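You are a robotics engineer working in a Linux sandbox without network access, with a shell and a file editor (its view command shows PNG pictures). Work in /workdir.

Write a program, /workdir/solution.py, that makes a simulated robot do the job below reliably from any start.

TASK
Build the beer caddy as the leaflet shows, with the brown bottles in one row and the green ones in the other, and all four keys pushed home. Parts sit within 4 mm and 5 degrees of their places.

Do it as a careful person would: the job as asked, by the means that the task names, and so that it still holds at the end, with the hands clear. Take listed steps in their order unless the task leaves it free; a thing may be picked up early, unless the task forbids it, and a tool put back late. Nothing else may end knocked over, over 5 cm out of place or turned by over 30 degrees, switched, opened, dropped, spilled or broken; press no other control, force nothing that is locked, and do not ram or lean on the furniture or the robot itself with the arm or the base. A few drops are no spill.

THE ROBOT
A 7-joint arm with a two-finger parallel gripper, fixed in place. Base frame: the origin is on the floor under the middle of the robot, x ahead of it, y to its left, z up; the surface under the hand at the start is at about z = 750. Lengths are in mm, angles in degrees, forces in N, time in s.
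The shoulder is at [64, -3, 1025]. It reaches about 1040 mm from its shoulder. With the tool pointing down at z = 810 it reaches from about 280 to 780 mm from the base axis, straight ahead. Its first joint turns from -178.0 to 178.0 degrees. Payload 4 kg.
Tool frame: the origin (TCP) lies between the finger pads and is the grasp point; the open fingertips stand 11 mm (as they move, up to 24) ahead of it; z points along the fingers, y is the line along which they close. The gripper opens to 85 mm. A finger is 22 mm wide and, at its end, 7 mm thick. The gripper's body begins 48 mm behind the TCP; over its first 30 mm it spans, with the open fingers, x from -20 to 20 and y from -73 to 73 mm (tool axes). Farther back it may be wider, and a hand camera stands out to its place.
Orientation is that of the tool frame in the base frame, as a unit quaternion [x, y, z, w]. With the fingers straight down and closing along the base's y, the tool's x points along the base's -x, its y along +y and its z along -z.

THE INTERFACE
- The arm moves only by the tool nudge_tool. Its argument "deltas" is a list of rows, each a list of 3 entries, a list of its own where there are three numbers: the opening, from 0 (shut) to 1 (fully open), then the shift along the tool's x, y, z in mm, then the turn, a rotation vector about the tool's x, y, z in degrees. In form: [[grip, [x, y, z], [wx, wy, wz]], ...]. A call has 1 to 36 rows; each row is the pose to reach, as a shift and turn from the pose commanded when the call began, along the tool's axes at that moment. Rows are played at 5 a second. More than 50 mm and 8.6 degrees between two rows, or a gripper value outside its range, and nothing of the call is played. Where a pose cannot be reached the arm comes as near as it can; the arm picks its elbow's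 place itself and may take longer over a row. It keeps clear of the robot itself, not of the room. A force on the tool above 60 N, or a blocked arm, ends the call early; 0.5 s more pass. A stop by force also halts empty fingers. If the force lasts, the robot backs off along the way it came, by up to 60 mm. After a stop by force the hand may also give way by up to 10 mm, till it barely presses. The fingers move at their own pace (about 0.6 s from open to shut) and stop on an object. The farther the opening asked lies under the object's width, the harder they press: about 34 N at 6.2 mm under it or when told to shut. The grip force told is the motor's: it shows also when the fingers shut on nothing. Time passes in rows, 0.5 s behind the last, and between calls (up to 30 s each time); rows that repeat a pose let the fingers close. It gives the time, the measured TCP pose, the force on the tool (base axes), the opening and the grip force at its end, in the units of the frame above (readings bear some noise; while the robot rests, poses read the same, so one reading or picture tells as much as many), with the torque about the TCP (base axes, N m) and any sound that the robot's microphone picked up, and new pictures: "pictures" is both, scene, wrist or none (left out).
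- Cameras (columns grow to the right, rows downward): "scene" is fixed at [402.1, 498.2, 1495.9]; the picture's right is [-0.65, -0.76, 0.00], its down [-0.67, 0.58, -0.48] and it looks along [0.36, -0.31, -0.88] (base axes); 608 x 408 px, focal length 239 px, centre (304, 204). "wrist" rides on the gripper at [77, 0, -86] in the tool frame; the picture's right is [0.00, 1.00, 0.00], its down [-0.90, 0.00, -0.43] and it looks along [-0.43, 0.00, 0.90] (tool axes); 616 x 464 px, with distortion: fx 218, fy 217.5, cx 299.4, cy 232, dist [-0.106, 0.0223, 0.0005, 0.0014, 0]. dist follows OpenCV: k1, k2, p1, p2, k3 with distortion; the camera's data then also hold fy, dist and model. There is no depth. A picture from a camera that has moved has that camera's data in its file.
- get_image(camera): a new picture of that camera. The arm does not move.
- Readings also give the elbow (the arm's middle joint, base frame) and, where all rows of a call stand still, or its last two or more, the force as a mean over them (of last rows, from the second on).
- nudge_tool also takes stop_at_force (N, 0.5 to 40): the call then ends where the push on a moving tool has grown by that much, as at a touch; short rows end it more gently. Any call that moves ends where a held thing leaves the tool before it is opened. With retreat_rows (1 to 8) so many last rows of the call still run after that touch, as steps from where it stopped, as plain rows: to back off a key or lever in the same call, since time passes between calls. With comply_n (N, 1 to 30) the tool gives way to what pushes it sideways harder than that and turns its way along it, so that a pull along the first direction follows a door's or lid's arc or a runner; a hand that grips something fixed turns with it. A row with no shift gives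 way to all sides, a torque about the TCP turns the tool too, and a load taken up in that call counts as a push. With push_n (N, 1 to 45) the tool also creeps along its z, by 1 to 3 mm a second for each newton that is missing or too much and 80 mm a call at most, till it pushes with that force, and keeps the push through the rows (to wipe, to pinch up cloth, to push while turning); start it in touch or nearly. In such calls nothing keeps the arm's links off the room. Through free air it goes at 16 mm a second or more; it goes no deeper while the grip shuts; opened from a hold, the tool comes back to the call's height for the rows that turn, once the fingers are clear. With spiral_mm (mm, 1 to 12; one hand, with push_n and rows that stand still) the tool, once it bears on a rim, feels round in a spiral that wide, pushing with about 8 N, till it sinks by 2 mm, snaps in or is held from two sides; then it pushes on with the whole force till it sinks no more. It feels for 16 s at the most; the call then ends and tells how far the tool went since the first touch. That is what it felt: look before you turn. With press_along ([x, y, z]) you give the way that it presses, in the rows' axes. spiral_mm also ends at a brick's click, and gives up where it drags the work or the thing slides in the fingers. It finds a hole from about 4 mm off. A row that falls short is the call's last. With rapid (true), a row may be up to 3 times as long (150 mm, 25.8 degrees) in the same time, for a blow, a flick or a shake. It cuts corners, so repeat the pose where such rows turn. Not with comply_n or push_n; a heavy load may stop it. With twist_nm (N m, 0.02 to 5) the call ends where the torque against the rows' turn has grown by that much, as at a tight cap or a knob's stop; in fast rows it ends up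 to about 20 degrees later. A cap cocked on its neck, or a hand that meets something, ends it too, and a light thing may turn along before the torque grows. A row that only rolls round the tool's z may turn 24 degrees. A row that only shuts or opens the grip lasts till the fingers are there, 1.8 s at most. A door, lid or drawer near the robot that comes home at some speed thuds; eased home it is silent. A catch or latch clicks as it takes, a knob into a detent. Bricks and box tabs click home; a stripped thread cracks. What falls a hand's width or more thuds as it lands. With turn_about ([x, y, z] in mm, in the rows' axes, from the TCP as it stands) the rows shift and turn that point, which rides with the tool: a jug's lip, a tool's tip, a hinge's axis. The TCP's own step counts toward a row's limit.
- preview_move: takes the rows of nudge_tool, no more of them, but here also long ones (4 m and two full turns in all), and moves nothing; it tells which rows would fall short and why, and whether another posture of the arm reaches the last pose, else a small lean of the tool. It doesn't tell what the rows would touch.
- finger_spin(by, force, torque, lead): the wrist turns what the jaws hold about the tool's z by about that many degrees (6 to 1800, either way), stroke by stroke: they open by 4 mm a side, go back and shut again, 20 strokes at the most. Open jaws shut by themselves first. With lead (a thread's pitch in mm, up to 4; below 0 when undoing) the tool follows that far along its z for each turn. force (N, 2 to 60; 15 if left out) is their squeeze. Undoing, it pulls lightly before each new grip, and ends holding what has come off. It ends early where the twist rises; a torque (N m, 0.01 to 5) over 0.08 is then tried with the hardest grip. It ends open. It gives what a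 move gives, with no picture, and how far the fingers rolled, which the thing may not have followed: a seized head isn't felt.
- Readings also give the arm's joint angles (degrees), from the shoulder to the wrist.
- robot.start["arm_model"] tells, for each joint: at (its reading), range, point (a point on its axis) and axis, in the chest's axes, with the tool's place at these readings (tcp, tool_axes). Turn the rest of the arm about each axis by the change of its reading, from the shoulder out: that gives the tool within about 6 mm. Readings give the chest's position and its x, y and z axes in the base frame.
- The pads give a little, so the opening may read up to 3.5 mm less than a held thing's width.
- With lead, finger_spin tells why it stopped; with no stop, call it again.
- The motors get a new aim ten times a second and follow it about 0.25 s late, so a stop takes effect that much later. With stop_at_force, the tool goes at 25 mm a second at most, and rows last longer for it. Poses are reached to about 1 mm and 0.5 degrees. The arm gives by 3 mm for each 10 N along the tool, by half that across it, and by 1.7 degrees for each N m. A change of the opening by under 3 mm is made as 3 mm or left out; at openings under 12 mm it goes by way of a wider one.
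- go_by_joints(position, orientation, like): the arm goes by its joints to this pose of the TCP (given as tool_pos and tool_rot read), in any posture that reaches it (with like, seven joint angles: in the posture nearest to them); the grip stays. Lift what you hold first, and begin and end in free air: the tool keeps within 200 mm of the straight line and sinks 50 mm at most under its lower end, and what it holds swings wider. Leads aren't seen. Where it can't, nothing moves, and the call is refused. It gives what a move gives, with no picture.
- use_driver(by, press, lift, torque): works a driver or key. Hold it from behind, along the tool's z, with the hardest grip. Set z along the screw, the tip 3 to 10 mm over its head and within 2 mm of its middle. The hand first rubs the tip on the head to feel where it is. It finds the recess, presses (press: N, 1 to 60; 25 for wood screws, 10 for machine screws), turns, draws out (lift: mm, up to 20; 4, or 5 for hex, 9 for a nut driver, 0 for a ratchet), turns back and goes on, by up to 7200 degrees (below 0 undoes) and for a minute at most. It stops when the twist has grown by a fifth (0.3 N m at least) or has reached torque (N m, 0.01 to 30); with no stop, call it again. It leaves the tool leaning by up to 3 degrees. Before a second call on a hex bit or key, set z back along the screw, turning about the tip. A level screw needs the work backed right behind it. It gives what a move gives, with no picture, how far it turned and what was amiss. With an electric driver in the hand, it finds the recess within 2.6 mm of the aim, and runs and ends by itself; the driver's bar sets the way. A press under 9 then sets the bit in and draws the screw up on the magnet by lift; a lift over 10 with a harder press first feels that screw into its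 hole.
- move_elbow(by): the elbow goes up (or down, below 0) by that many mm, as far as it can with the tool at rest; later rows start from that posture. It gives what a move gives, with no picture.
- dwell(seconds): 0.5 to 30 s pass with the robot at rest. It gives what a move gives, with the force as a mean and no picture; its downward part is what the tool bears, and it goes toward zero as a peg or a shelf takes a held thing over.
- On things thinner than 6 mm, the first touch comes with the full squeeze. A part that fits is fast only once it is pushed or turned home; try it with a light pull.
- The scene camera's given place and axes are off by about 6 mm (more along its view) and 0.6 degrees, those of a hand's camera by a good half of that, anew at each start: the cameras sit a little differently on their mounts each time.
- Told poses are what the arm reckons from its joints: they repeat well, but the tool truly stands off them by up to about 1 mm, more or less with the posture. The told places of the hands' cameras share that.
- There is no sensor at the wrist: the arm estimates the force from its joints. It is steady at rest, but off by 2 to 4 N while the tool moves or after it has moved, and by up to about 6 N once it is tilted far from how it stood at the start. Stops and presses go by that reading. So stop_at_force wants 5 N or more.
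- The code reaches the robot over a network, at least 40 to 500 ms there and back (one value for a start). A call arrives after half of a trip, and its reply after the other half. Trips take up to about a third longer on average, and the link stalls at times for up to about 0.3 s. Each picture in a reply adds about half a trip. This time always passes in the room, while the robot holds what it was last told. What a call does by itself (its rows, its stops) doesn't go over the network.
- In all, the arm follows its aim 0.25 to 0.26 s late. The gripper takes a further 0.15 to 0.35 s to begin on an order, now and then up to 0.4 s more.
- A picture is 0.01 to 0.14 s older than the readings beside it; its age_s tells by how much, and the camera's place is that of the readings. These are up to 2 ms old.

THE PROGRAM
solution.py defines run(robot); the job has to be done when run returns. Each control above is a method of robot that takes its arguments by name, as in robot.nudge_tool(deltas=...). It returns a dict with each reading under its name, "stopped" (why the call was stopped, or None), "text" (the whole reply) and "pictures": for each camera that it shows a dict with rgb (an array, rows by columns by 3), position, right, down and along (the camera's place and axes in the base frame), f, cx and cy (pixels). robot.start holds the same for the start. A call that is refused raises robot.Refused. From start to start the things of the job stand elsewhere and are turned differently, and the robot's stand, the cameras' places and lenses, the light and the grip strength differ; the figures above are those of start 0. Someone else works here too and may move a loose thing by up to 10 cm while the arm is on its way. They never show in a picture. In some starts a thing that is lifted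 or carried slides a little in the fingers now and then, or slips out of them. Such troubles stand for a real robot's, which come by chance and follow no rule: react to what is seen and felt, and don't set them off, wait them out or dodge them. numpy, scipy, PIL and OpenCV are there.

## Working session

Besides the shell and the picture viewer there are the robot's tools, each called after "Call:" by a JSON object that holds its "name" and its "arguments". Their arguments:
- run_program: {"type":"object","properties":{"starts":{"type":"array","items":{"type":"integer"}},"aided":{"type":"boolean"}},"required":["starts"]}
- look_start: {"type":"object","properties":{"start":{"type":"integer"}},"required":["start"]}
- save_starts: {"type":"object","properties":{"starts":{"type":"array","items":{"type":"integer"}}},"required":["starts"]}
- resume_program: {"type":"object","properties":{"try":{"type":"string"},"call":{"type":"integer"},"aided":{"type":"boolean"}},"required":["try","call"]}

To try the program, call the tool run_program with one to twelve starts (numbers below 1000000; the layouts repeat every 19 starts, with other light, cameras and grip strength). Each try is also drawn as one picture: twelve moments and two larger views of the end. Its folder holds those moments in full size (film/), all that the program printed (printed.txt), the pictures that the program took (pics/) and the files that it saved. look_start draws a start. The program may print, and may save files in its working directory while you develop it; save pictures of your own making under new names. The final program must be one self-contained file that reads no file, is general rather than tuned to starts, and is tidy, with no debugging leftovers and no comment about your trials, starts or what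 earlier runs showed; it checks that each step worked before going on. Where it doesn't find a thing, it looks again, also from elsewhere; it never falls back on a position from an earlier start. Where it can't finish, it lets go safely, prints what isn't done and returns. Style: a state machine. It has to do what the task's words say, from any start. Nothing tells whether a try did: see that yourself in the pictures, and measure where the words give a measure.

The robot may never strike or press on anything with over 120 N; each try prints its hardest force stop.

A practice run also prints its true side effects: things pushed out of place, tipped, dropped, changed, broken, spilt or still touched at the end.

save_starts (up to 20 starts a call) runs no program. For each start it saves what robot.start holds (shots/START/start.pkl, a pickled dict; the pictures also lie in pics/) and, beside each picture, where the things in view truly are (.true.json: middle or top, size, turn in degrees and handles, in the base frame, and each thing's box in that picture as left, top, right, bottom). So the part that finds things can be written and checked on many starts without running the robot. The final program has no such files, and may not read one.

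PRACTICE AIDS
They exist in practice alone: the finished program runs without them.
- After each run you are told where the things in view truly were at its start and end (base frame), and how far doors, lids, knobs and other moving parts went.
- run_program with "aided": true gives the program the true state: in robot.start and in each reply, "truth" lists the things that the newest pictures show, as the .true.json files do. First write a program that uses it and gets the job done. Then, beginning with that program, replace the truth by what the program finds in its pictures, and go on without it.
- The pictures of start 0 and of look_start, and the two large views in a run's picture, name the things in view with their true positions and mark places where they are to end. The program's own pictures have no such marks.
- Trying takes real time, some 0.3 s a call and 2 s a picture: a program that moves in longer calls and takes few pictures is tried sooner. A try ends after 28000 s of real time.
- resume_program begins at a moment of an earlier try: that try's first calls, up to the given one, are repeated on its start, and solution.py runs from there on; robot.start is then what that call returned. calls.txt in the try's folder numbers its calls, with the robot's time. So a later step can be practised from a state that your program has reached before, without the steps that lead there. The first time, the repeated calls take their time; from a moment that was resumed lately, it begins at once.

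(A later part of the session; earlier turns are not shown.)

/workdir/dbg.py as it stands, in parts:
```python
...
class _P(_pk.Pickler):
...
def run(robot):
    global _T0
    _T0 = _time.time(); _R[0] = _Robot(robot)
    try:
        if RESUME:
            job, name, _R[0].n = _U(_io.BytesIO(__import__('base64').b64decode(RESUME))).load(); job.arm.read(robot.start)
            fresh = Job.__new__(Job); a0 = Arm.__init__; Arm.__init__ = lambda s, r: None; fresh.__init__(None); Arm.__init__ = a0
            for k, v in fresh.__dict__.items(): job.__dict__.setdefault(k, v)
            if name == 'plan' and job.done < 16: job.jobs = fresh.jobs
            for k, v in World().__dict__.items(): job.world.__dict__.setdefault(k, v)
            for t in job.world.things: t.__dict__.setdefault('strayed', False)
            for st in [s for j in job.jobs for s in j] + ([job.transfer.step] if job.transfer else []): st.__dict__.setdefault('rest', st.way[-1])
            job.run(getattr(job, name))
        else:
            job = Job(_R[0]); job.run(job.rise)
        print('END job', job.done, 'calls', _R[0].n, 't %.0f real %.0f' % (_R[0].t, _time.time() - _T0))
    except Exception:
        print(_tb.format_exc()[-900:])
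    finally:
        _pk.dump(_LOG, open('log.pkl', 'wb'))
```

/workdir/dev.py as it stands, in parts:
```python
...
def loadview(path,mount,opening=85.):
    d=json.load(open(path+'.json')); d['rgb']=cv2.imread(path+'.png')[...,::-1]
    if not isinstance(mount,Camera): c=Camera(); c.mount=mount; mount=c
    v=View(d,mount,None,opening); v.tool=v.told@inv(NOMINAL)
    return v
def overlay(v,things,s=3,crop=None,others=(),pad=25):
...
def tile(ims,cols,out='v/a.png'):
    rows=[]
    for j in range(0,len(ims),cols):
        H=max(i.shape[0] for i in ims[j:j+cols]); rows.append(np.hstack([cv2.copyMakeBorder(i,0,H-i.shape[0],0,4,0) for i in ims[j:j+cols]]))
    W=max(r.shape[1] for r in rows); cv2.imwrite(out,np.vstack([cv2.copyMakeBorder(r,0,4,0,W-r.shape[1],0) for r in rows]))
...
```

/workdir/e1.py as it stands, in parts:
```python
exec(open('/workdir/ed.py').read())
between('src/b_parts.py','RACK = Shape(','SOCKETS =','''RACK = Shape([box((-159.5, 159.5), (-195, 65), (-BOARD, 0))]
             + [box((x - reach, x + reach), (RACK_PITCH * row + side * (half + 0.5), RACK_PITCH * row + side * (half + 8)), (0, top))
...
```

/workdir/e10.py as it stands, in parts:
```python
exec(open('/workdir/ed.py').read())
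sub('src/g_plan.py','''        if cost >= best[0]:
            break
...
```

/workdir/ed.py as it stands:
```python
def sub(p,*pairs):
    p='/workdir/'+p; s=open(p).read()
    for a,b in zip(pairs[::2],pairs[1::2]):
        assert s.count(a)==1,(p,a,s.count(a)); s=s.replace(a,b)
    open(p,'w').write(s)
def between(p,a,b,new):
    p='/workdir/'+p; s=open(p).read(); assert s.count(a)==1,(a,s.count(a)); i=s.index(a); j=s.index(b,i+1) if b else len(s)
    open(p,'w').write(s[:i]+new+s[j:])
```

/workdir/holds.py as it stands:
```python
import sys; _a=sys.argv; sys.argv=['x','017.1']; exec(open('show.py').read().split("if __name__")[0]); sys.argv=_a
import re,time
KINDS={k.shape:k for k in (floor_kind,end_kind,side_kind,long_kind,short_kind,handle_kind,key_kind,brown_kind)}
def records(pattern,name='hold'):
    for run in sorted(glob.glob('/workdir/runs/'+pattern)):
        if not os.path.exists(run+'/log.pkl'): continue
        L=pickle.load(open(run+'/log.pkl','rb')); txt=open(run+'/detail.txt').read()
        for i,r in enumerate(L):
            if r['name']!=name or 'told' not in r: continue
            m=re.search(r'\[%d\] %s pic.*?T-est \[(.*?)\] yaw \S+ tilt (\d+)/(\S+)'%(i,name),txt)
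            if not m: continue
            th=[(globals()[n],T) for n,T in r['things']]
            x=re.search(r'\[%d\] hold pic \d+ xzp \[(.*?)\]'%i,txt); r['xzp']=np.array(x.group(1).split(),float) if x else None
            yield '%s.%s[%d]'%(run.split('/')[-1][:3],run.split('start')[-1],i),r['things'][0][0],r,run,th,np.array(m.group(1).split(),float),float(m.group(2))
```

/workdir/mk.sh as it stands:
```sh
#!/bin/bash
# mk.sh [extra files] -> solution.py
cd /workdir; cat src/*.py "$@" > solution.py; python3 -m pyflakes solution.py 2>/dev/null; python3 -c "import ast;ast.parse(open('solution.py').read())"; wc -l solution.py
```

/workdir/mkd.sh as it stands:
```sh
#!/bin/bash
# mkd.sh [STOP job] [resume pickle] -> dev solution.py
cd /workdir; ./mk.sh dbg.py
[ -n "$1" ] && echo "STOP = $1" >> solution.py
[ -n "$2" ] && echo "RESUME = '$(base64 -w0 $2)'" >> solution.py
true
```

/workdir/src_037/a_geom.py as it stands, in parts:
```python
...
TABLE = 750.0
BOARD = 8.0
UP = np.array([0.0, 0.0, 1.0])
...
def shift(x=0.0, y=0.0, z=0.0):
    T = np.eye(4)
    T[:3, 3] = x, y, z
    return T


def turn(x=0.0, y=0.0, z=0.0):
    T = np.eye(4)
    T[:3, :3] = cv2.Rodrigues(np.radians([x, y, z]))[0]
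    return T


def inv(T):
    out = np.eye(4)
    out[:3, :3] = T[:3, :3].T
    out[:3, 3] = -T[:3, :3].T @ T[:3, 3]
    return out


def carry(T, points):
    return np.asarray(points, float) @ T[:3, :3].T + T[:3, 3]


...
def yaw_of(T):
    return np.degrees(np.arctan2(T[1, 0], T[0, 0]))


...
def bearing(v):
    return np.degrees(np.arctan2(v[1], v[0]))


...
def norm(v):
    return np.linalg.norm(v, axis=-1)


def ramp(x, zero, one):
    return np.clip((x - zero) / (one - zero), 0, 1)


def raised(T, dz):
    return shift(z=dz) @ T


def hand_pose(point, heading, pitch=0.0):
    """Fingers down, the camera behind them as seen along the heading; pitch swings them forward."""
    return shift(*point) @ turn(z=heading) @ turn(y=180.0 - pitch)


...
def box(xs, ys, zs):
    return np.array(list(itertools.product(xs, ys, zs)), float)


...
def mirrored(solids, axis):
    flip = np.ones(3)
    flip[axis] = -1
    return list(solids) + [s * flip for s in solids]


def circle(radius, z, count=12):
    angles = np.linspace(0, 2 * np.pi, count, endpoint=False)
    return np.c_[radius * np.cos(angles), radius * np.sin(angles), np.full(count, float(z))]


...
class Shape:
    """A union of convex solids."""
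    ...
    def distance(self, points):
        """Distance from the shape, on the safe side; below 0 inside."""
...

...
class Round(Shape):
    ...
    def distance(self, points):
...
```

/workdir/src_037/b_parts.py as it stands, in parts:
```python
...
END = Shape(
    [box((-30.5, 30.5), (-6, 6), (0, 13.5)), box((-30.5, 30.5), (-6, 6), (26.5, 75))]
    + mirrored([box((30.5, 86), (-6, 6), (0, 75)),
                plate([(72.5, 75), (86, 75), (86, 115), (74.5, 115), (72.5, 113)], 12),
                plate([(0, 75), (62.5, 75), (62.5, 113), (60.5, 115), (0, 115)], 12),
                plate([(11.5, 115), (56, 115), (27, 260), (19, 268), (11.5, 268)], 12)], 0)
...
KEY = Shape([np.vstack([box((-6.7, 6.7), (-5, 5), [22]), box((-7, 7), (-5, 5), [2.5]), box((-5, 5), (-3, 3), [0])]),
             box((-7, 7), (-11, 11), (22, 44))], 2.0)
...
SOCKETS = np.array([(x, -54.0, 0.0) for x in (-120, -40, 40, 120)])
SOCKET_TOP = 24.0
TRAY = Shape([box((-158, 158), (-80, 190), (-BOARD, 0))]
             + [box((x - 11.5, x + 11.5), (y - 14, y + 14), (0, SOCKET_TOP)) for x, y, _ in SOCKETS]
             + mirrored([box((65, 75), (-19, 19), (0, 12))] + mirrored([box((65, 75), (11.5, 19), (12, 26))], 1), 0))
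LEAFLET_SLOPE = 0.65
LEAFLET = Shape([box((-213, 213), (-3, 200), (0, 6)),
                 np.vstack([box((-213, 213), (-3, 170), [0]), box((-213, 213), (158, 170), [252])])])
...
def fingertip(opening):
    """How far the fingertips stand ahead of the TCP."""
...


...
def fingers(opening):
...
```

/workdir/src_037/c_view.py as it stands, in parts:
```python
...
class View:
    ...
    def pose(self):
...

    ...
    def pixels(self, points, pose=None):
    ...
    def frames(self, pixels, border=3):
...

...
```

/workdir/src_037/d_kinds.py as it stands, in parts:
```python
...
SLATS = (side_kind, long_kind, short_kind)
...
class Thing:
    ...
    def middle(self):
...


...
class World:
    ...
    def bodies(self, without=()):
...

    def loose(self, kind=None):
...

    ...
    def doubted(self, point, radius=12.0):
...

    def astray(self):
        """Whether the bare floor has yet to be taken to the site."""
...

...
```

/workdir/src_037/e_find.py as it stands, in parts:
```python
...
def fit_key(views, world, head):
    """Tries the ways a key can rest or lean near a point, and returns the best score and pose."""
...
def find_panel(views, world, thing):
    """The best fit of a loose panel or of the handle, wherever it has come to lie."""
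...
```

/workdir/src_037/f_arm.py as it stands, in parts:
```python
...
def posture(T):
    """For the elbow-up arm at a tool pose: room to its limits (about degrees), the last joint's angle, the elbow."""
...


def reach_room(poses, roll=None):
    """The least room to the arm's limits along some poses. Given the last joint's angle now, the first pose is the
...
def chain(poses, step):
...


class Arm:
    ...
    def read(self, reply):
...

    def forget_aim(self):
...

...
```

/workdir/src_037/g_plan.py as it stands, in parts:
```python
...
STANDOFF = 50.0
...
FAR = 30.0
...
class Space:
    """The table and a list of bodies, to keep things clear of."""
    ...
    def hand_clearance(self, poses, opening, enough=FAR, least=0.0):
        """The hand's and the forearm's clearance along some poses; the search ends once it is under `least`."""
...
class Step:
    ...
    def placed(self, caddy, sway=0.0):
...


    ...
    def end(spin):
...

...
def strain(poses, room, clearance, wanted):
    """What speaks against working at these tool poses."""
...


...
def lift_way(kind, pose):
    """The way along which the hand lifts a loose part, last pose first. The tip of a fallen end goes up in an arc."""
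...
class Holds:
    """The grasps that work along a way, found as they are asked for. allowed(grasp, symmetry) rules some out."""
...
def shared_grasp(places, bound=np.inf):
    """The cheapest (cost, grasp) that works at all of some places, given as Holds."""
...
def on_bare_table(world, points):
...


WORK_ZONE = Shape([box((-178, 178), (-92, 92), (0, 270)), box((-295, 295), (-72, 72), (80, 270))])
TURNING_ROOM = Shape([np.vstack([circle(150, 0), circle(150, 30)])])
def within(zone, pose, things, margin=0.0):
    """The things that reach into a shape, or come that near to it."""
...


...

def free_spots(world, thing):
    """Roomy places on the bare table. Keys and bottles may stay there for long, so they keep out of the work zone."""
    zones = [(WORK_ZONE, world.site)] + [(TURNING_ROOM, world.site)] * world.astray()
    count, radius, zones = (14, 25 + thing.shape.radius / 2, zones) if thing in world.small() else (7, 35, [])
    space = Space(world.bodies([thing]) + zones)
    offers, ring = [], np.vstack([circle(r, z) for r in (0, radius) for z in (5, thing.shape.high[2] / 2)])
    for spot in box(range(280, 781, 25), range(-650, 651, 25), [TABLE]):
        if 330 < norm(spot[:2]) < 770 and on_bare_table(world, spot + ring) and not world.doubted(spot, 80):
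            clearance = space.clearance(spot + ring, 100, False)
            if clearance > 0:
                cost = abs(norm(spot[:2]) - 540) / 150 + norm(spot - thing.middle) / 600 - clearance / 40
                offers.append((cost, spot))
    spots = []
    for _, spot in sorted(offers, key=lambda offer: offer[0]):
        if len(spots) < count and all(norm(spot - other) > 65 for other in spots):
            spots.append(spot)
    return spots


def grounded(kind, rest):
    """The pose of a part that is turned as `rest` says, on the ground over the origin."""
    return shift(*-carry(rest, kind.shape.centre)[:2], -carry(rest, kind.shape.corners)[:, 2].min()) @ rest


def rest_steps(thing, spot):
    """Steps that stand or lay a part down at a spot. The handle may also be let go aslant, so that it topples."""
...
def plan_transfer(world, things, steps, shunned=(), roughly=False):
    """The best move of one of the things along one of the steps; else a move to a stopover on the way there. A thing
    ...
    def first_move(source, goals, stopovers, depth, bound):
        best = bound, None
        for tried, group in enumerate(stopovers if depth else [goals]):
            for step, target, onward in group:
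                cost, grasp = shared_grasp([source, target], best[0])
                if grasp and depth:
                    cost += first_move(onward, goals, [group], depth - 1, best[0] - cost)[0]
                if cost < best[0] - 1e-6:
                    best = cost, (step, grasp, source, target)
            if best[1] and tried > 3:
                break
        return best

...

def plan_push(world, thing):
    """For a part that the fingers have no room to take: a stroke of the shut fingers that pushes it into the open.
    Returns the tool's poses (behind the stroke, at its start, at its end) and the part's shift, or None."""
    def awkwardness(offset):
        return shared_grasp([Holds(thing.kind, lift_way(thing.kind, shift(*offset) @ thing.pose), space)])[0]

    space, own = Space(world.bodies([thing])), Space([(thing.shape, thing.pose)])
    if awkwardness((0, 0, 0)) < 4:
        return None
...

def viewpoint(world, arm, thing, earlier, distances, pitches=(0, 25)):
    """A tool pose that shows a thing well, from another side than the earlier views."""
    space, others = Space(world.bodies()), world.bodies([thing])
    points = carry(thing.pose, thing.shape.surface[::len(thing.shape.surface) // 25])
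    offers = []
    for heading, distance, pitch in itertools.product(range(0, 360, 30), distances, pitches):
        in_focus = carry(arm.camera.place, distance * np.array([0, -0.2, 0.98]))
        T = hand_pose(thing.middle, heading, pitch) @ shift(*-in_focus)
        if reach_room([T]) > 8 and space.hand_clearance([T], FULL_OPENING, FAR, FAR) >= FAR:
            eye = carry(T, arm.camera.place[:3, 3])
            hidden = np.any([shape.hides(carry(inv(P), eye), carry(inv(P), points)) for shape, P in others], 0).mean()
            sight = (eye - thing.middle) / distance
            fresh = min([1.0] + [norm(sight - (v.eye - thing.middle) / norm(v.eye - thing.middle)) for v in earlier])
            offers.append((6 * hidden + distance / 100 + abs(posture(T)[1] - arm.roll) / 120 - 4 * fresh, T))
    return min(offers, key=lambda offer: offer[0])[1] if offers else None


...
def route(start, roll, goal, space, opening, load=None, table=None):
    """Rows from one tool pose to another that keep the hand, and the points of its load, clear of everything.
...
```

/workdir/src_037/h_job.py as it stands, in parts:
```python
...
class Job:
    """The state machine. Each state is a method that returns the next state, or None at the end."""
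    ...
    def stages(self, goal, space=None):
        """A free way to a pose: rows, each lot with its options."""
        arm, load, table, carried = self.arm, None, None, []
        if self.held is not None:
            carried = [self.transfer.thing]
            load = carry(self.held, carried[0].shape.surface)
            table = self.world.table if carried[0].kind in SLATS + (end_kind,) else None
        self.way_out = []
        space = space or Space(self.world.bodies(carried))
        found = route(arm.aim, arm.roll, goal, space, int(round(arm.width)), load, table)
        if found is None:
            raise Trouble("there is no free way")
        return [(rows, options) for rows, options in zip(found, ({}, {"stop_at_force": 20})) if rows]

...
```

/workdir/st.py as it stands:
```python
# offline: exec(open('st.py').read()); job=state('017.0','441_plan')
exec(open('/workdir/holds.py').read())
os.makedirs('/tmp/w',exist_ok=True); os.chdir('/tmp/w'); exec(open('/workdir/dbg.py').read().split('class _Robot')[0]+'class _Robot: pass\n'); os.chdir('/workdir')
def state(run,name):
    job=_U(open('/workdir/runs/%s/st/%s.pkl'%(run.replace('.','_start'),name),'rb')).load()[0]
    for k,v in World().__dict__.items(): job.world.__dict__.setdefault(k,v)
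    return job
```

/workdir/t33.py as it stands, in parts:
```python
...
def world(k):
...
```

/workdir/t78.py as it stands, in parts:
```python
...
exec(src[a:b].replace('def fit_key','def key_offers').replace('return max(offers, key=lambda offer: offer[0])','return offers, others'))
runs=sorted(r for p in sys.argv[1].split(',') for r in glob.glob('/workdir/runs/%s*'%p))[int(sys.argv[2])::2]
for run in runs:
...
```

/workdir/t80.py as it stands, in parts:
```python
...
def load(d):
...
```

```bash
cd /workdir; grep -n "TROUBLE\|STOP\|UNEXP" runs/038_start109/detail.txt | cut -c1-200 | head -20; n=$(grep -n "TROUBLE" runs/038_start109/detail.txt | head -1 | cut -d: -f1); sed -n "$((n-32)),$((n+14))p" runs/038_start109/detail.txt | cut -c1-230
```

```text
112:   UNEXPECTED caddy end [544.0, -259.0, 1012.0] yaw -90.0 tilt 1 off 6
858:   #611 STOP stopped in row 4: the held thing left the tool; the commande {'heard': 'thud'} [-0.2 -2.1 -2.2]
859:TROUBLE the arm was stopped on its way
862:   #612 STOP  {'heard': 'thud'} [-0.1 -2.  -2.5]
867:   UNEXPECTED wedge key [255.0, -96.0, 7.0] yaw 35.0 tilt 90 off 808
884:TROUBLE there is no way to go on with the handle key
905:TROUBLE there is no way to go on with the handle key
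927:TROUBLE there is no way to go on with the handle key
949:TROUBLE there is no way to go on with the handle key
972:TROUBLE there is no way to go on with the handle key
996:TROUBLE there is no way to go on with the handle key
1018:TROUBLE there is no way to go on with the handle key
1041:TROUBLE there is no way to go on with the handle key
1066:TROUBLE there is no way to go on with the handle key
1097:TROUBLE the key is not where it was
1119:TROUBLE there is no way to go on with the handle key
   #588 rows 4 sf 12 p [ 522.9  132.6 1038.5] F [-1.8 -2.2  0.4] w 22.1 q [  6  33 -34  71  30  91  50]
   #589 rows 4 sf 16.0 p [ 522.6  132.5 1032.9] F [-1.9 -2.2  2.4] w 22.1 q [  6  33 -34  72  30  90  50]
   touch beyond 0.4
   #590 rows 2 sf None p [ 522.6  132.5 1032.9] F [-1.7 -2.2  0.5] w 22.1 q [  6  33 -34  72  30  90  50]
RELEASE  call 590 t 1406 real 1445 job 17
   #591 rows 1 sf None p [ 522.6  132.5 1032.9] F [-2.2 -2.3 -0.1] w 33.9 q [  6  33 -34  72  30  90  50]
   #592 rows 8 sf 15 p [ 523.1  145.1 1081.6] F [-2.3 -3.5 -3.4] w 33.9 q [  9  32 -34  63  29  99  52]
VERIFY  call 592 t 1409 real 1448 job 17
   [157] seat pic 593 d [ 0.3  0.2 -0.4 -0.6 -0.  -0.3] cad [-0.3  0.   0.1 -0.   1.1] sh 0.67 n 37 err 0.13 T-est [0.4 0.6 0.3] yaw 0.9 tilt 0/0.6 (5.5s)
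PLAN  call 593 t 1409 real 1454 job 18
   plan set down the key: key at [718.5 222.2 757. ] tilt 90 g29 -> [ 401.6 -579.4  757. ] (1.6s)
INSPECT  call 593 t 1409 real 1455 job 18
   #594 rows 10 sf None p [ 658.8  177.9 1016.8] F [-0.7 -2.3 -2.5] w 33.9 q [  4  41 -28  58  20  75  28]
   #595 rows 8 sf 20 p [704.  198.6 864.8] F [-2.1 -2.9  0.1] w 33.9 q [ 10  62 -26  40  23  81  34]
   #597 rows 11 sf None p [ 684.9  201.3 1076.7] F [-1.  -3.7 -1.9] w 33.9 q [ 12  51 -28  26  23  99  58]
   #598 rows 11 sf None p [ 701.3  221.1 1006.4] F [-0.7 -1.4 -2.2] w 33.9 q [  8  51 -37  43  33  82 115]
   #599 rows 7 sf 20 p [697.7 222.2 866.6] F [-0.8 -4.2 -2.7] w 33.9 q [  6  50 -34  79  54  45 120]
   [158] key pic 600 score 1.05 at [718.2 220.7 757. ] z [-100.    0.    0.] T-est [-0.   0.6 -1.1] yaw -36.4 tilt 90/90.0 (1.5s)
   plan set down the key: key at [718.2 220.7 757. ] tilt 90 g29 -> [ 401.6 -579.4  757. ] (1.8s)
PICK  call 600 t 1440 real 1478 job 18
   #601 rows 15 sf None p [696.4 196.4 945.4] F [-1.3 -2.4 -2.4] w 33.9 q [ 10  55 -25  40  21  85  57]
   #602 rows 11 sf 20 p [731.2 223.7 826.9] F [-1.3 -3.  -1.6] w 33.9 q [ 16  70 -12  26  12  84  -7]
   [159] refit pic 603 key d [-0.6  0.6  0.8] sh 0.69 n 61 T-est [-0.  -0.2 -0.7] yaw -37.2 tilt 90/90.0 (0.0s)
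   #604 rows 2 sf None p [731.1 225.1 827.2] F [-0.5 -3.1 -2.4] w 33.9 q [ 16  70 -12  26  12  84  -6]
   #605 rows 8 sf 10 p [730.6 224.8 777.3] F [-2.1 -3.  -0.2] w 33.9 q [ 16  73 -12  30  12  78  -7]
   #606 rows 1 sf None p [730.7 224.8 777.5] F [-2.1 -3.2  0. ] w 22.1 q [ 16  73 -12  30  12  78  -7]
   #608 rows 7 sf 25 p [730.9 225.4 821.7] F [-1.  -3.8 -2.4] w 22.1 q [ 16  71 -12  26  11  84  -6]
CARRY  call 608 t 1461 real 1495 job 18
   #609 rows 15 sf None p [ 605.7   49.2 1101.7] F [-1.3 -2.4 -2.6] w 22.1 q [  3  28  -7  60   7  86 -32]
   #610 rows 14 sf None p [ 423.3 -287.6 1114.3] F [-1.3 -1.4 -1.5] w 22.1 q [-27  18  18  73  -6  86 -77]
   #611 rows 14 sf None p [ 377.5 -370.8 1118.9] F [-0.2 -2.1 -2.2] w 0.0 q [-35  21  25  68 -10  88 -88]
   #611 STOP stopped in row 4: the held thing left the tool; the commande {'heard': 'thud'} [-0.2 -2.1 -2.2]
TROUBLE the arm was stopped on its way
RECOVER  call 611 t 1469 real 1504 job 18
   #612 rows 1 sf None p [ 377.6 -370.7 1118.9] F [-0.1 -2.  -2.5] w 33.9 q [-35  21  25  68 -10  88 -88]
   #612 STOP  {'heard': 'thud'} [-0.1 -2.  -2.5]
   #613 rows 5 sf 30 p [ 377.6 -370.2 1133.6] F [-1.  -3.2 -4.2] w 33.9 q [-35  21  25  65 -11  91 -88]
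RISE  call 613 t 1472 real 1506 job 18
SURVEY  call 613 t 1472 real 1506 job 18
   #614 rows 8 sf None p [ 470.1 -150.1 1129.8] F [-1.3 -3.7 -1.3] w 33.9 q [-12  17  12  71  -3  92 -82]
   UNEXPECTED wedge key [255.0, -96.0, 7.0] yaw 35.0 tilt 90 off 808
   #616 rows 11 sf None p [ 469.6  179.7 1129.3] F [-1.9 -3.4 -2.4] w 33.9 q [  21   19   -4   69    2   93 -100]
   #618 rows 12 sf None p [ 600.8   59.8 1080.2] F [-2.9 -1.3 -1.4] w 33.9 q [ -1  34 -16  54   9  93 -12]
   #620 rows 9 sf None p [ 539.5  330.3 1080.1] F [-1.7 -3.1 -2.3] w 33.9 q [ 28  42 -20  41  14  99 -16]
   #622 rows 13 sf None p [ 429.8  469.4 1110. ] F [-1.  -4.  -1.6] w 33.9 q [ 45  48 -33  26  26 110  46]
   #624 rows 6 sf None p [ 429.6  329.7 1130.4] F [-1.2 -1.7 -1.9] w 33.9 q [ 20  31 -45  57  22  99  74]
   #626 rows 11 sf None p [ 450.1   -0.3 1129.5] F [-0.8 -3.5 -1. ] w 33.9 q [-24  13 -32  79   7  90  83]
```

```bash
cd /workdir && ls runs/038_start107/st | sort -n | head -12 | tr '\n' ' '; cat > t81.py <<'E'
exec(open('st.py').read())
job=state('038.109','593_plan'); w=job.world
key=w.loose(key_kind)[0]; print('leaflet',w.leaflet[:2,3],yaw_of(w.leaflet),'table',w.table.corners[::2,:2].tolist())
print('spots',[s[:2].tolist() for s in free_spots(w,key)])
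import glob
fs=sorted(glob.glob('runs/037_start109/pics/*_wrist.json'))
vs=[loadview(f[:-5],job.arm.camera,34) for f in fs[-8:]]
s,P=fit_key(vs,w,np.array([779,192,757.])); print(s,carry(P,KEY.centre),P[:3,2],carry(inv(w.leaflet),carry(P,KEY.centre)))
key.pose=P; pickle.dump(P,open('/tmp/k109.pkl','wb'))
t=time.time(); print(plan_transfer(w,[key],job.jobs[18]),time.time()-t); print(plan_push(w,key),time.time()-t)
v=min(vs,key=lambda v:norm(v.eye-key.middle)); 
tile([overlay(v,[(KEY,P),(LEAFLET,w.leaflet)],s=2,crop=(0,0,616,464)) for v in sorted(vs,key=lambda v:norm(v.pixels(key.middle)-(300,200))+norm(v.eye-key.middle))[:1]],1)
E
OMP_NUM_THREADS=1 timeout 300 python3 t81.py
```

```text
28_pick.pkl 28_plan.pkl 37_align.pkl 40_insert.pkl 46_pick.pkl 46_plan.pkl 54_carry.pkl 59_align.pkl 60_insert.pkl 78_pick.pkl 78_plan.pkl 86_carry.pkl leaflet [778. -51.] -80.0 table [[1048.0, 648.0], [325.0, 648.0], [322.0, -21.0], [331.0, -642.0], [388.0, -639.0], [790.0, -588.0], [886.0, -543.0], [1024.0, -453.0], [1048.0, -420.0]]
spots [[380.0, 600.0], [455.0, 600.0], [380.0, -575.0], [680.0, 100.0], [455.0, -575.0], [680.0, 25.0], [680.0, -50.0], [505.0, 550.0], [380.0, 525.0], [530.0, -550.0], [380.0, 125.0], [655.0, -125.0], [730.0, 200.0], [380.0, 50.0]]
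0.7927480375623726 [779.1 192.5 757. ] [0.9 0.3 0. ] [-239.6   43.4    7. ]
None 1.4077706336975098
None 13.060105562210083
```

View /workdir/v/a.png

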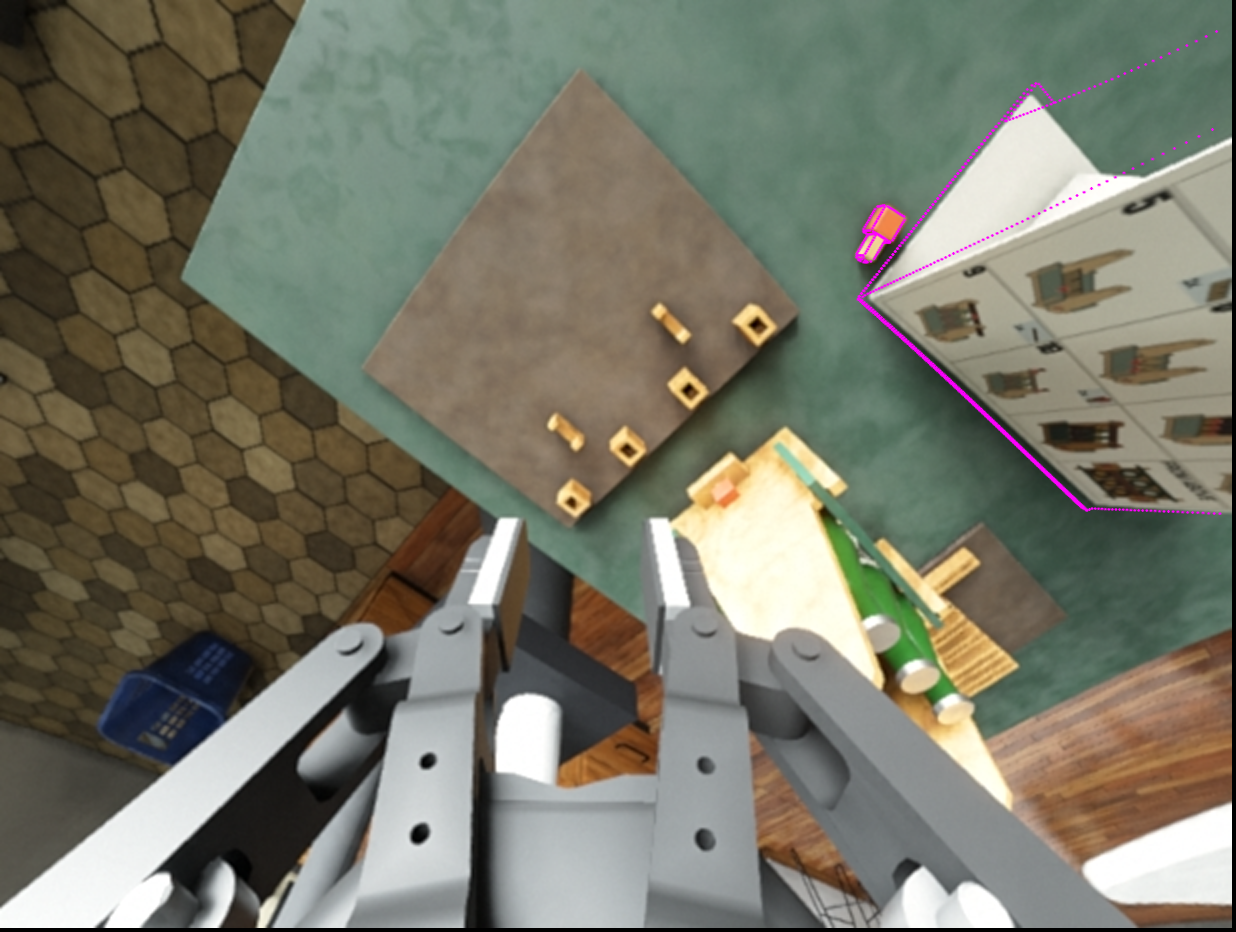

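```bash
cd /workdir && cat so.py; python3 so.py '0[23]*' 2>&1 | grep -v "^03[345]\|033_\|034_\|035_" | cut -c1-170 | tail -45
```

```text
import glob,re,sys
for run in sorted(sum([glob.glob('/workdir/runs/'+a) for a in sys.argv[1:]],[])):
    try: txt=open(run+'/detail.txt').read()
    except: continue
    for m in re.finditer(r'#(\d+) rows (\d+) sf (\S+) p \[(.*?)\].*\n   #\d+ STOP stopped in row (\d+): the held thing left',txt):
        head=txt[:m.start()]; pl=re.findall(r'  plan (.*?):',head)[-1]; state=re.findall(r'\n([A-Z_]+)  call',head)[-1]
        rest=txt[m.end():]; e=re.search(r'\nPLAN|\nFINISH',rest); rest2=rest[:e.start()] if e else rest
        us=re.findall(r'UNEXPECTED ([a-z ]*) \[(.*?)\] yaw (\S+) tilt (\S+)',rest2); last={u[0]:u for u in us}
        print(run[-11:].replace('_start','.').lstrip('/'),m.group(1),pl[:14],state,'row %s/%s'%(m.group(5),m.group(2)),[int(float(x)) for x in m.group(4).split()],'->',[(u[0][-7:],[int(float(x)) for x in u[1].split(',')],u[3]) for u in last.values()][:2])
025.19 343 brown bottle PICK row 7/7 [444, 448, 989] -> []
025.19 558 handle into th LET_GO row 3/8 [502, 33, 1018] -> [('y floor', [671, -8, 763], '0'), ('ddy end', [571, 17, 884], '0')]
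025.21 114 set down the k CARRY row 14/20 [625, 58, 990] -> [('dge key', [706, 16, 757], '90')]
025.21 740 handle key CARRY row 12/25 [349, 406, 1087] -> [('dge key', [493, 465, 757], '90')]
025.22 40 set down the k APPROACH row 5/6 [681, -89, 803] -> [('dge key', [660, -108, 757], '90')]
025.25 82 end PICK row 7/7 [503, -536, 1057] -> []
025.25 321 brown bottle PICK row 7/7 [373, 239, 989] -> []
026.19 922 handle into on CARRY row 9/17 [495, 377, 1116] -> [(' handle', [530, 380, 781], '90')]
026.29 628 handle key PICK row 6/7 [634, 134, 836] -> [('dge key', [620, 157, 761], '90')]
027.19 132 set down the k CARRY row 2/7 [369, -468, 980] -> [('dge key', [416, -491, 761], '90')]
027.19 399 short divider PICK row 7/7 [644, -126, 865] -> [('divider', [635, -126, 788], '0')]
027.30 95 end CARRY row 3/8 [427, 65, 1189] -> [('ddy end', [215, -45, 753], '93')]
027.33 154 set down the k CARRY row 7/14 [462, 186, 920] -> [('dge key', [473, 199, 781], '18')]
027.33 244 side CARRY row 4/11 [496, -339, 994] -> [('dy side', [557, -298, 778], '90')]
027.36 434 green bottle PICK row 7/7 [499, 329, 989] -> []
028.50 124 side CARRY row 6/11 [443, -334, 1075] -> [('dy side', [511, -320, 798], '15')]
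028.51 120 side CARRY row 4/12 [579, -230, 1016] -> [('dy side', [539, -286, 784], '90')]
030.65 116 set down the e PICK row 3/7 [490, -445, 1006] -> []
030.65 148 set down the e PICK row 6/7 [489, -445, 1028] -> [('ddy end', [473, -599, 770], '97'), ('dy side', [497, -372, 798], '5')]
031.73 306 put back the s CARRY row 6/16 [680, -64, 1033] -> []
031.73 689 set down the s CARRY row 7/12 [559, -221, 1068] -> [('divider', [539, -171, 777], '33')]
036.86 131 end SEAT row 4/4 [523, -219, 1042] -> [('ddy end', [529, -144, 782], '90')]
036.86 331 side PICK row 7/7 [377, -378, 879] -> [('dy side', [431, -389, 798], '0')]
036.88 616 set down the k CARRY row 12/12 [503, 291, 1088] -> [('dge key', [499, 253, 769], '90')]
036.91 553 set down the k CARRY row 5/15 [311, -273, 1111] -> [('dge key', [356, -259, 769], '90')]
036.92 221 side CARRY row 5/10 [545, -312, 971] -> [('dy side', [566, -347, 811], '31')]
036.92 257 put back the s PICK row 7/7 [449, -378, 893] -> [('dy side', [547, -346, 807], '32'), ('dge key', [392, 171, 757], '90')]
036.93 184 floor key PICK row 6/7 [655, -8, 838] -> [('dge key', [656, -2, 757], '90')]
38.109 611 set down the k CARRY row 4/14 [377, -370, 1118] -> [('dge key', [255, -96, 7], '90')]
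```

```bash
cd /workdir && cat > /tmp/e.py <<'E'
exec(open('/workdir/ed.py').read())
between('src/g_plan.py','def plan_push(','def viewpoint(','''PUSHING_HANDS = [hand_pose((0, 0, 0), heading, lean) @ turn(z=roll) @ shift(z=-fingertip(0))
                 for lean in (0, 20, 35, 50) for heading in range(0, 360, 30 if lean else 360)
                 for roll in range(0, 360, 45)]


def push_strokes(thing, way, length):
    """Strokes that push a part along a direction: the tool's poses behind the stroke, at its start and at its end.
    With each comes a cost for fingers that meet the part aslant."""
    spokes = carry(thing.pose, thing.shape.surface) - thing.middle
    behind = np.max(-spokes[np.abs(np.cross(spokes, way)[:, 2]) < 20] @ way) + 16
    for hand, under in itertools.product(PUSHING_HANDS, (4, -2)):
        hand = turn(z=bearing(way)) @ hand
        start = shift(*thing.middle - behind * way - (under + carry(hand, fingers(0).corners)[:, 2].min()) * UP) @ hand
        aslant = 1 - np.abs(way @ hand[:3, :2]).max() / norm(way @ hand[:3, :2])
        yield 4 * aslant, [start @ shift(z=-STANDOFF), start, shift(*(length + 8) * way) @ start]


def plan_push(world, thing):
    """For a part that the fingers have no room to take: a stroke of the shut fingers that pushes it into the open.
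    Returns the stroke and the part's shift, or None."""
    def awkwardness(offset):
        return shared_grasp([Holds(thing.kind, lift_way(thing.kind, shift(*offset) @ thing.pose), space)])[0]

    def inland(offset):
        return -world.table.distance((thing.middle + offset)[None])[0]

    space, own = Space(world.bodies([thing])), Space([(thing.shape, thing.pose)])
    if awkwardness((0, 0, 0)) < 4:
        return None
    points, goals, best = carry(raised(thing.pose, 1), thing.shape.surface), [], (np.inf, None)
    gap, margin = space.clearance(points, 3, False) - 1.5, min(inland(0) - 5, 25 + thing.shape.radius / 2)
    for way in carry(turn(z=yaw_of(thing.pose)), circle(1, 0, 24 if thing.kind is key_kind else 8)):
        for length in range(5, 161, 5):
            if space.clearance(points + length * way, 3, False) < gap or inland(length * way) < margin:
                break
            if length % 40 == 0:
                goals.append((length / 60 + awkwardness(length * way), way, length))
    for cost, way, length in sorted(goals, key=lambda goal: goal[0]):
        for aslant, stroke in push_strokes(thing, way, length) if cost < best[0] else ():
            room = reach_room(stroke)
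            if room > 2 and cost + aslant + strain(stroke, room, FAR, 5) < best[0]:
                clearance = space.hand_clearance(chain(stroke[1:], 8) + chain(stroke[:2], 8), 0, 9, 1)
                if clearance >= 1 and own.hand_clearance(chain(stroke[:2], 8), 0, 9, 1) >= 1:
                    offer = cost + aslant + strain(stroke, room, clearance, 5), (stroke, length * way)
                    best = min(best, offer, key=lambda offer: offer[0])
    return best[1]


''')
sub('src/g_plan.py','''                cost = abs(norm(spot[:2]) - 540) / 150 + norm(spot - thing.middle) / 600 - clearance / 40
                offers.append((cost, spot))
''','''                cost = abs(norm(spot[:2]) - 540) / 150 + norm(spot - thing.middle) / 400 - clearance / 40
                offers.append((cost + ramp(world.table.distance(spot[None])[0], -110, -40), spot))
''','''                cost, grasp = shared_grasp([source, target], best[0])
''','''                cost, grasp = shared_grasp([source, target], best[0] - 0.4 * tried)
                cost += 0.4 * tried
''','''"""Roomy places on the bare table. Keys and bottles may stay there for long, so they keep out of the work zone."""''',
'''"""Roomy places on the bare table, near ones first. Keys and bottles may stay there for long, so they keep out of
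    the work zone."""''')
sub('src/h_job.py','carried[0].kind in SLATS + (end_kind,) else None','carried[0].kind in SLATS + (end_kind, key_kind) else None')
E
python3 /tmp/e.py; cat > t82.py <<'E'
exec(open('st.py').read())
def rep(r):
    if r is None: return None
    st,o=r; return 'start %s dir %s offset %s room %.0f'%(st[1][:3,3].round(),st[1][:3,2].round(2),o.round(),reach_room(st))
if sys.argv[1]=='k':
    job=state('038.109','593_plan'); w=job.world; key=w.loose(key_kind)[0]
    print('spots',[s[:2].tolist() for s in free_spots(w,key)])
    tr=plan_transfer(w,[key],job.jobs[18]); print(tr.step.way[-1][:3,3])
    key.pose=pickle.load(open('/tmp/k109.pkl','rb'))
    t=time.time(); print(rep(plan_push(w,key)),time.time()-t)
else:
    job=state('038.107','78_plan'); w=job.world; end=w.loose(end_kind)[0]
    fs=sorted(glob.glob('runs/037_start107/pics/*_wrist.json')); vs=[loadview(f[:-5],job.arm.camera,28) for f in fs[32:54]]
    vs=[v for v in vs if v.frames(v.pixels(np.array([515,-624,768.])))][:6]
    end.pose=shift(515,-624,768)@turn(x=95)@shift(*-END.centre); end.strayed=True
    f=find_panel(vs,w,end); end.pose=f.pose; print(f.score,end.middle,end.pose[:3,2],'table',w.table.corners[::2,:2].tolist()); pickle.dump(f.pose,open('/tmp/e107.pkl','wb'))
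    t=time.time(); print(plan_transfer(w,[end],job.jobs[1]),time.time()-t); print(rep(plan_push(w,end)),time.time()-t)
    tile([overlay(v,[(END,end.pose)],s=1,crop=(0,0,616,464)) for v in vs[:2]],2)
E
OMP_NUM_THREADS=1 timeout 400 python3 t82.py k > o0.txt 2>&1 & OMP_NUM_THREADS=1 timeout 400 python3 t82.py e > o1.txt 2>&1; wait; cat o0.txt o1.txt
```

```text
spots [[680.0, 100.0], [680.0, 25.0], [380.0, 600.0], [680.0, -50.0], [455.0, 600.0], [505.0, 550.0], [430.0, 525.0], [730.0, 200.0], [655.0, -125.0], [730.0, -100.0], [380.0, -575.0], [455.0, -575.0], [555.0, 500.0], [380.0, 125.0]]
[401.5 604.8 757. ]
start [807. 207. 786.] dir [ 0.3 -0.1 -0.9] offset [-113.  -40.    0.] room 19 3.144899606704712
1.4914999166152043 [ 513.3 -623.7  776.3] [ 0.  -1.  -0.2] table [[1048.0, 594.0], [325.0, 594.0], [325.0, -606.0], [631.0, -672.0], [766.0, -690.0], [802.0, -690.0], [1027.0, -459.0], [1036.0, -441.0], [1048.0, 180.0]]
None 0.23898959159851074
start [ 574. -674.  800.] dir [ 0.1 -0.6 -0.8] offset [-28.  28.   0.] room 18 0.747828483581543
```

View /workdir/v/a.png

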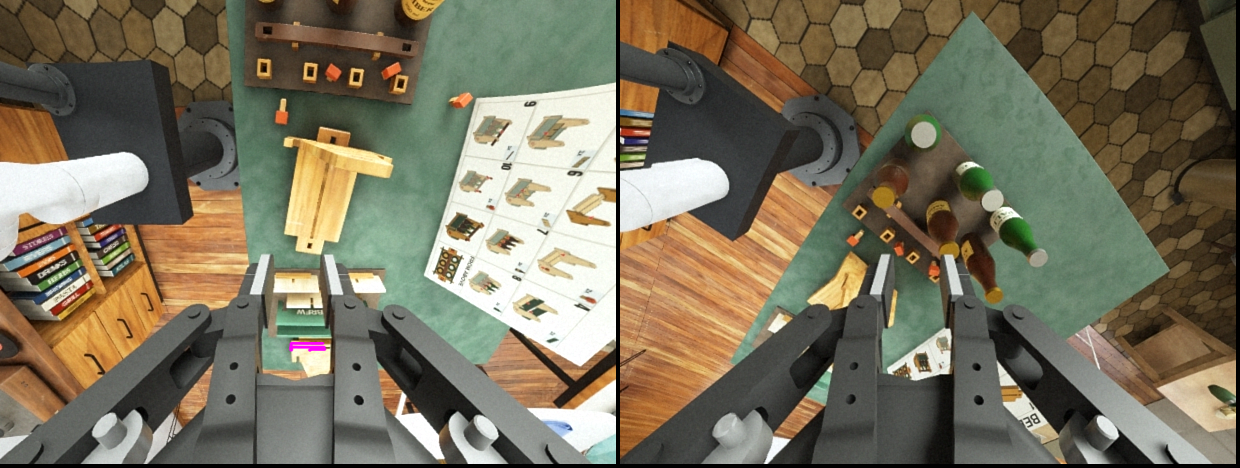

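```bash
cd /workdir && cat > /tmp/e.py <<'E'
exec(open('/workdir/ed.py').read())
between('src/g_plan.py','def free_spots(','def grounded(','''def free_spots(world, thing):
    """Roomy places to put a part down, near it and away from the table's edge. Keys and bottles may also go on the
    tray; as they may stay there for long, they keep out of the work zone."""
    small = thing in world.small()
    zones = [(WORK_ZONE, world.site)] + [(TURNING_ROOM, world.site)] * world.astray()
    count, radius, zones = (14, 25 + thing.shape.radius / 2, zones) if small else (7, 35, [])
    bodies = world.bodies([thing]) + zones
    space, on_tray = Space(bodies), Space([(TRAY_FITTINGS if shape is TRAY else shape, T) for shape, T in bodies])
    offers, ring = [], np.vstack([circle(r, z) for r in (0, radius) for z in (5, thing.shape.high[2] / 2)])
    for spot in box(range(280, 781, 25), range(-650, 651, 25), [TABLE]):
        if 330 < norm(spot[:2]) < 770 and on_bare_table(world, spot + ring) and not world.doubted(spot, 80):
            lifted = small and TRAY.distance(carry(inv(world.tray), spot + circle(radius, 1))).max() < 0
            spot = spot + lifted * BOARD * UP
            clearance = (on_tray if lifted else space).clearance(spot + ring, 100, False)
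            if clearance > 0:
                cost = abs(norm(spot[:2]) - 540) / 150 + norm(spot - thing.middle) / 400 - clearance / 40
                offers.append((cost + 1.5 * ramp(world.table.distance(spot[None])[0], -120, -40), spot))
    spots = []
    for _, spot in sorted(offers, key=lambda offer: offer[0]):
        if len(spots) < count and all(norm(spot - other) > 65 for other in spots):
            spots.append(spot)
    return spots


''')
sub('src/b_parts.py','''TRAY = Shape([box((-158, 158), (-80, 190), (-BOARD, 0))]
             + [box((x - 11.5, x + 11.5), (y - 14, y + 14), (0, SOCKET_TOP)) for x, y, _ in SOCKETS]
             + mirrored([box((65, 75), (-19, 19), (0, 12))] + mirrored([box((65, 75), (11.5, 19), (12, 26))], 1), 0))
''','''TRAY_FITTINGS = Shape(
    [box((x - 11.5, x + 11.5), (y - 14, y + 14), (0, SOCKET_TOP)) for x, y, _ in SOCKETS]
    + mirrored([box((65, 75), (-19, 19), (0, 12))] + mirrored([box((65, 75), (11.5, 19), (12, 26))], 1), 0))
TRAY = Shape([box((-158, 158), (-80, 190), (-BOARD, 0))] + TRAY_FITTINGS.solids)
''')
sub('dbg.py',"            fresh = Job.__new__(Job)","            if name in ('rise', 'recover'): job.arm.forget_aim()\n            fresh = Job.__new__(Job)")
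E
python3 /tmp/e.py; cat > mkres.py <<'E'
# mkres.py RUN.start STATE newname [code] -> /tmp/res.pkl
exec(open('/workdir/st.py').read())
job=state(sys.argv[1],sys.argv[2]); exec(sys.argv[4] if len(sys.argv)>4 else '')
with open('/tmp/res.pkl','wb') as f: _P(f).dump((job,sys.argv[3],0))
E
cat > t83.py <<'E'
# all logged key plans: stopovers now and then; routes for the carry
exec(open('st.py').read())
runs=sorted(r for p in sys.argv[1].split(',') for r in glob.glob('/workdir/runs/%s*'%p))[int(sys.argv[2])::2]
for run in runs:
    txt=open(run+'/detail.txt').read(); name=run.split('/')[-1].replace('_start','.')
    for m in re.finditer(r'PLAN  call (\d+) .*\n   plan set down the key: key at .*-> \[(.*?)\]',txt):
        job=state(name,m.group(1)+'_plan'); w=job.world
        if job.done not in (2,3,17,18) or within(WORK_ZONE,w.site,w.small()) and job.done<4: continue
        t=time.time(); tr=plan_transfer(w,w.loose(key_kind),job.jobs[job.done]); t=time.time()-t
        if tr is None: print(name,m.group(1),'NONE'); continue
        held=inv(tr.grasp.hold); a=raised(tr.thing.pose@tr.take@tr.grasp.hold,45); b=tr.step.placed(w.floor.pose)[0]@tr.put@tr.grasp.hold
        t2=time.time(); r=route(a,posture(a)[1],b,Space(w.bodies([tr.thing])),22,carry(held,KEY.surface),w.table); t2=time.time()-t2
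        P=np.array([T[:3,3] for T in r[0]+r[1]]) if r else None
        print(name,m.group(1),'j%d'%job.done,tr.thing.middle[:2].round(),'old',[int(float(x)) for x in m.group(2).split()[:2]],'new',tr.step.way[-1][:3,3].round(),'%.0fs'%t,'rows',r and (len(r[0]),len(r[1])),r and 'z %d/%d edge %d'%(np.median(P[:,2])-750,P[:,2].max()-750,w.table.distance(P).max()),'%.0fs'%t2,flush=True)
E
for k in 0 1; do OMP_NUM_THREADS=1 timeout 500 python3 t83.py 036,038 $k > o$k.txt 2>&1 & done; wait; cat o0.txt o1.txt | sed 's/\. */ /g; s/  */ /g'
```

```text
036 88 106 j2 [504 173 ] old [380, 550] new [ 680 -100 750 ] 9s rows (12, 6) z 176/178 edge -199 1s
036 88 161 j3 [746 142 ] old [455, 550] new [ 680 -100 750 ] 5s rows (10, 6) z 170/182 edge -305 0s
036 88 635 j17 [415 114 ] old [361, 562] new [441 392 765 ] 10s rows (10, 7) z 158/180 edge -104 1s
036 88 691 j18 [498 253 ] old [401, 554] new [492 393 769 ] 28s rows (0, 17) z 154/163 edge -165 0s
036 88 715 j18 [381 550 ] old [380, 475] new [455 375 758 ] 3s rows (8, 33) z 173/187 edge -39 0s
036 90 171 j3 [450 201 ] old [455, 575] new [680 75 750 ] 9s rows (20, 6) z 175/179 edge -127 1s
036 90 622 j17 [716 222 ] old [455, 575] new [527 397 765 ] 8s rows (21, 9) z 167/175 edge -167 0s
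036 90 648 j17 [381 575 ] old [380, 575] new [455 400 758 ] 6s rows (8, 28) z 164/187 edge -41 1s
036 90 702 j18 [716 222 ] old [401, 579] new [527 397 765 ] 2s rows (21, 9) z 167/175 edge -167 0s
036 92 686 j18 [375 167 ] old [527, 550] new [494 358 765 ] 3s rows (37, 4) z 187/191 edge -29 1s
036 94 194 j3 [ 431 -525 ] old [555, -525] new [ 530 -475 750 ] 8s rows (0, 17) z 128/179 edge -90 0s
036 94 585 j17 [790 362 ] old [680, 50] new [505 450 758 ] 4s rows (16, 6) z 181/194 edge -136 0s
036 94 642 j18 [ 430 -450 ] old [430, -525] new [ 455 -525 750 ] 3s rows (0, 22) z 149/193 edge -36 0s
036 96 136 j3 [336 256 ] old [330, 575] new [605 50 750 ] 7s rows (13, 6) z 186/193 edge -72 1s
036 96 561 j18 [571 163 ] old [605, -50] new [405 425 758 ] 4s rows (28, 7) z 174/189 edge -148 1s
038 107 110 j2 [505 172 ] old [680, -100] new [ 680 -100 750 ] 8s rows (12, 7) z 176/189 edge -195 1s
038 107 163 j3 [747 140 ] old [680, -25] new [ 680 -100 750 ] 5s rows (10, 4) z 191/197 edge -313 0s
038 107 601 j18 [417 113 ] old [362, 537] new [492 393 765 ] 3s rows (9, 7) z 154/176 edge -95 0s
036 87 146 j3 [668 184 ] old [330, 475] new [605 0 750 ] 7s rows (13, 9) z 182/185 edge -324 1s
036 89 144 j3 [498 292 ] old [605, 0] new [655 150 750 ] 6s rows (25, 10) z 180/200 edge -178 1s
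036 89 602 j17 [498 292 ] old [655, 125] new [455 500 758 ] 3s rows (6, 9) z 165/196 edge -121 0s
036 89 633 j18 [352 314 ] old [362, -488] new [439 515 765 ] 3s rows (14, 14) z 167/180 edge -37 0s
036 91 571 j17 [ 357 -258 ] old [330, -525] new [ 355 -500 750 ] 4s rows (24, 4) z 177/198 edge -93 0s
036 91 628 j18 [315 205 ] old [311, -536] new [439 490 765 ] 2s rows (13, 6) z 156/161 edge -52 0s
036 93 143 j3 [660 70 ] old [655, -25] new [655 -25 750 ] 3s rows (0, 14) z 123/168 edge -330 0s
036 93 202 j3 [417 123 ] old [380, 475] new [ 655 -150 750 ] 3s rows (16, 6) z 187/200 edge -99 1s
036 93 638 j18 [656 -2 ] old [380, 475] new [655 -25 750 ] 3s rows (0, 16) z 144/175 edge -320 0s
036 95 128 j2 [447 330 ] old [380, -475] new [680 0 750 ] 5s rows (18, 7) z 178/187 edge -123 2s
036 95 183 j3 [438 284 ] old [380, -475] new [680 0 750 ] 3s rows (38, 5) z 187/199 edge -118 3s
036 95 601 j18 [716 402 ] old [380, -475] new [430 525 758 ] 1s rows (55, 11) z 170/179 edge -97 8s
036 97 110 j2 [636 117 ] old [330, 550] new [630 0 750 ] 4s rows (8, 10) z 171/176 edge -344 0s
036 97 171 j3 [520 169 ] old [330, 550] new [630 0 750 ] 3s rows (6, 7) z 181/191 edge -253 0s
036 97 682 j18 [563 117 ] old [330, 550] new [480 350 758 ] 4s rows (29, 13) z 176/177 edge -215 1s
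038 109 139 j3 [452 201 ] old [380, 600] new [680 100 750 ] 4s rows (15, 10) z 183/199 edge -138 1s
038 109 532 j17 [400 177 ] old [455, 600] new [455 400 758 ] 8s rows (17, 7) z 164/175 edge -78 0s
038 109 593 j18 [718 222 ] old [401, -579] new [527 397 765 ] 2s rows (17, 10) z 160/172 edge -167 0s
038 109 783 j18 [556 96 ] old [362, 537] new [680 -22 757 ] 2s rows None None 13s
```

```bash
cd /workdir && python3 mkres.py 038.107 86_carry recover && ./mkd.sh 2 /tmp/res.pkl; sed -n 820,836p runs/037_start109/calls.txt | tr '\n' ';'
```

```text
2947 solution.py
820 2019.8 s nudge_tool;821 2023.9 s nudge_tool;822 2027.4 s nudge_tool;823 2027.5 s get_image;824 2030.4 s nudge_tool;825 2030.4 s get_image;826 2033.5 s nudge_tool;827 2033.5 s get_image;828 2036.0 s nudge_tool;829 2036.1 s get_image;830 2039.3 s nudge_tool;831 2039.4 s get_image;832 2041.3 s nudge_tool;833 2041.3 s get_image;834 2044.2 s nudge_tool;835 2044.3 s get_image;836 2047.0 s nudge_tool;
```

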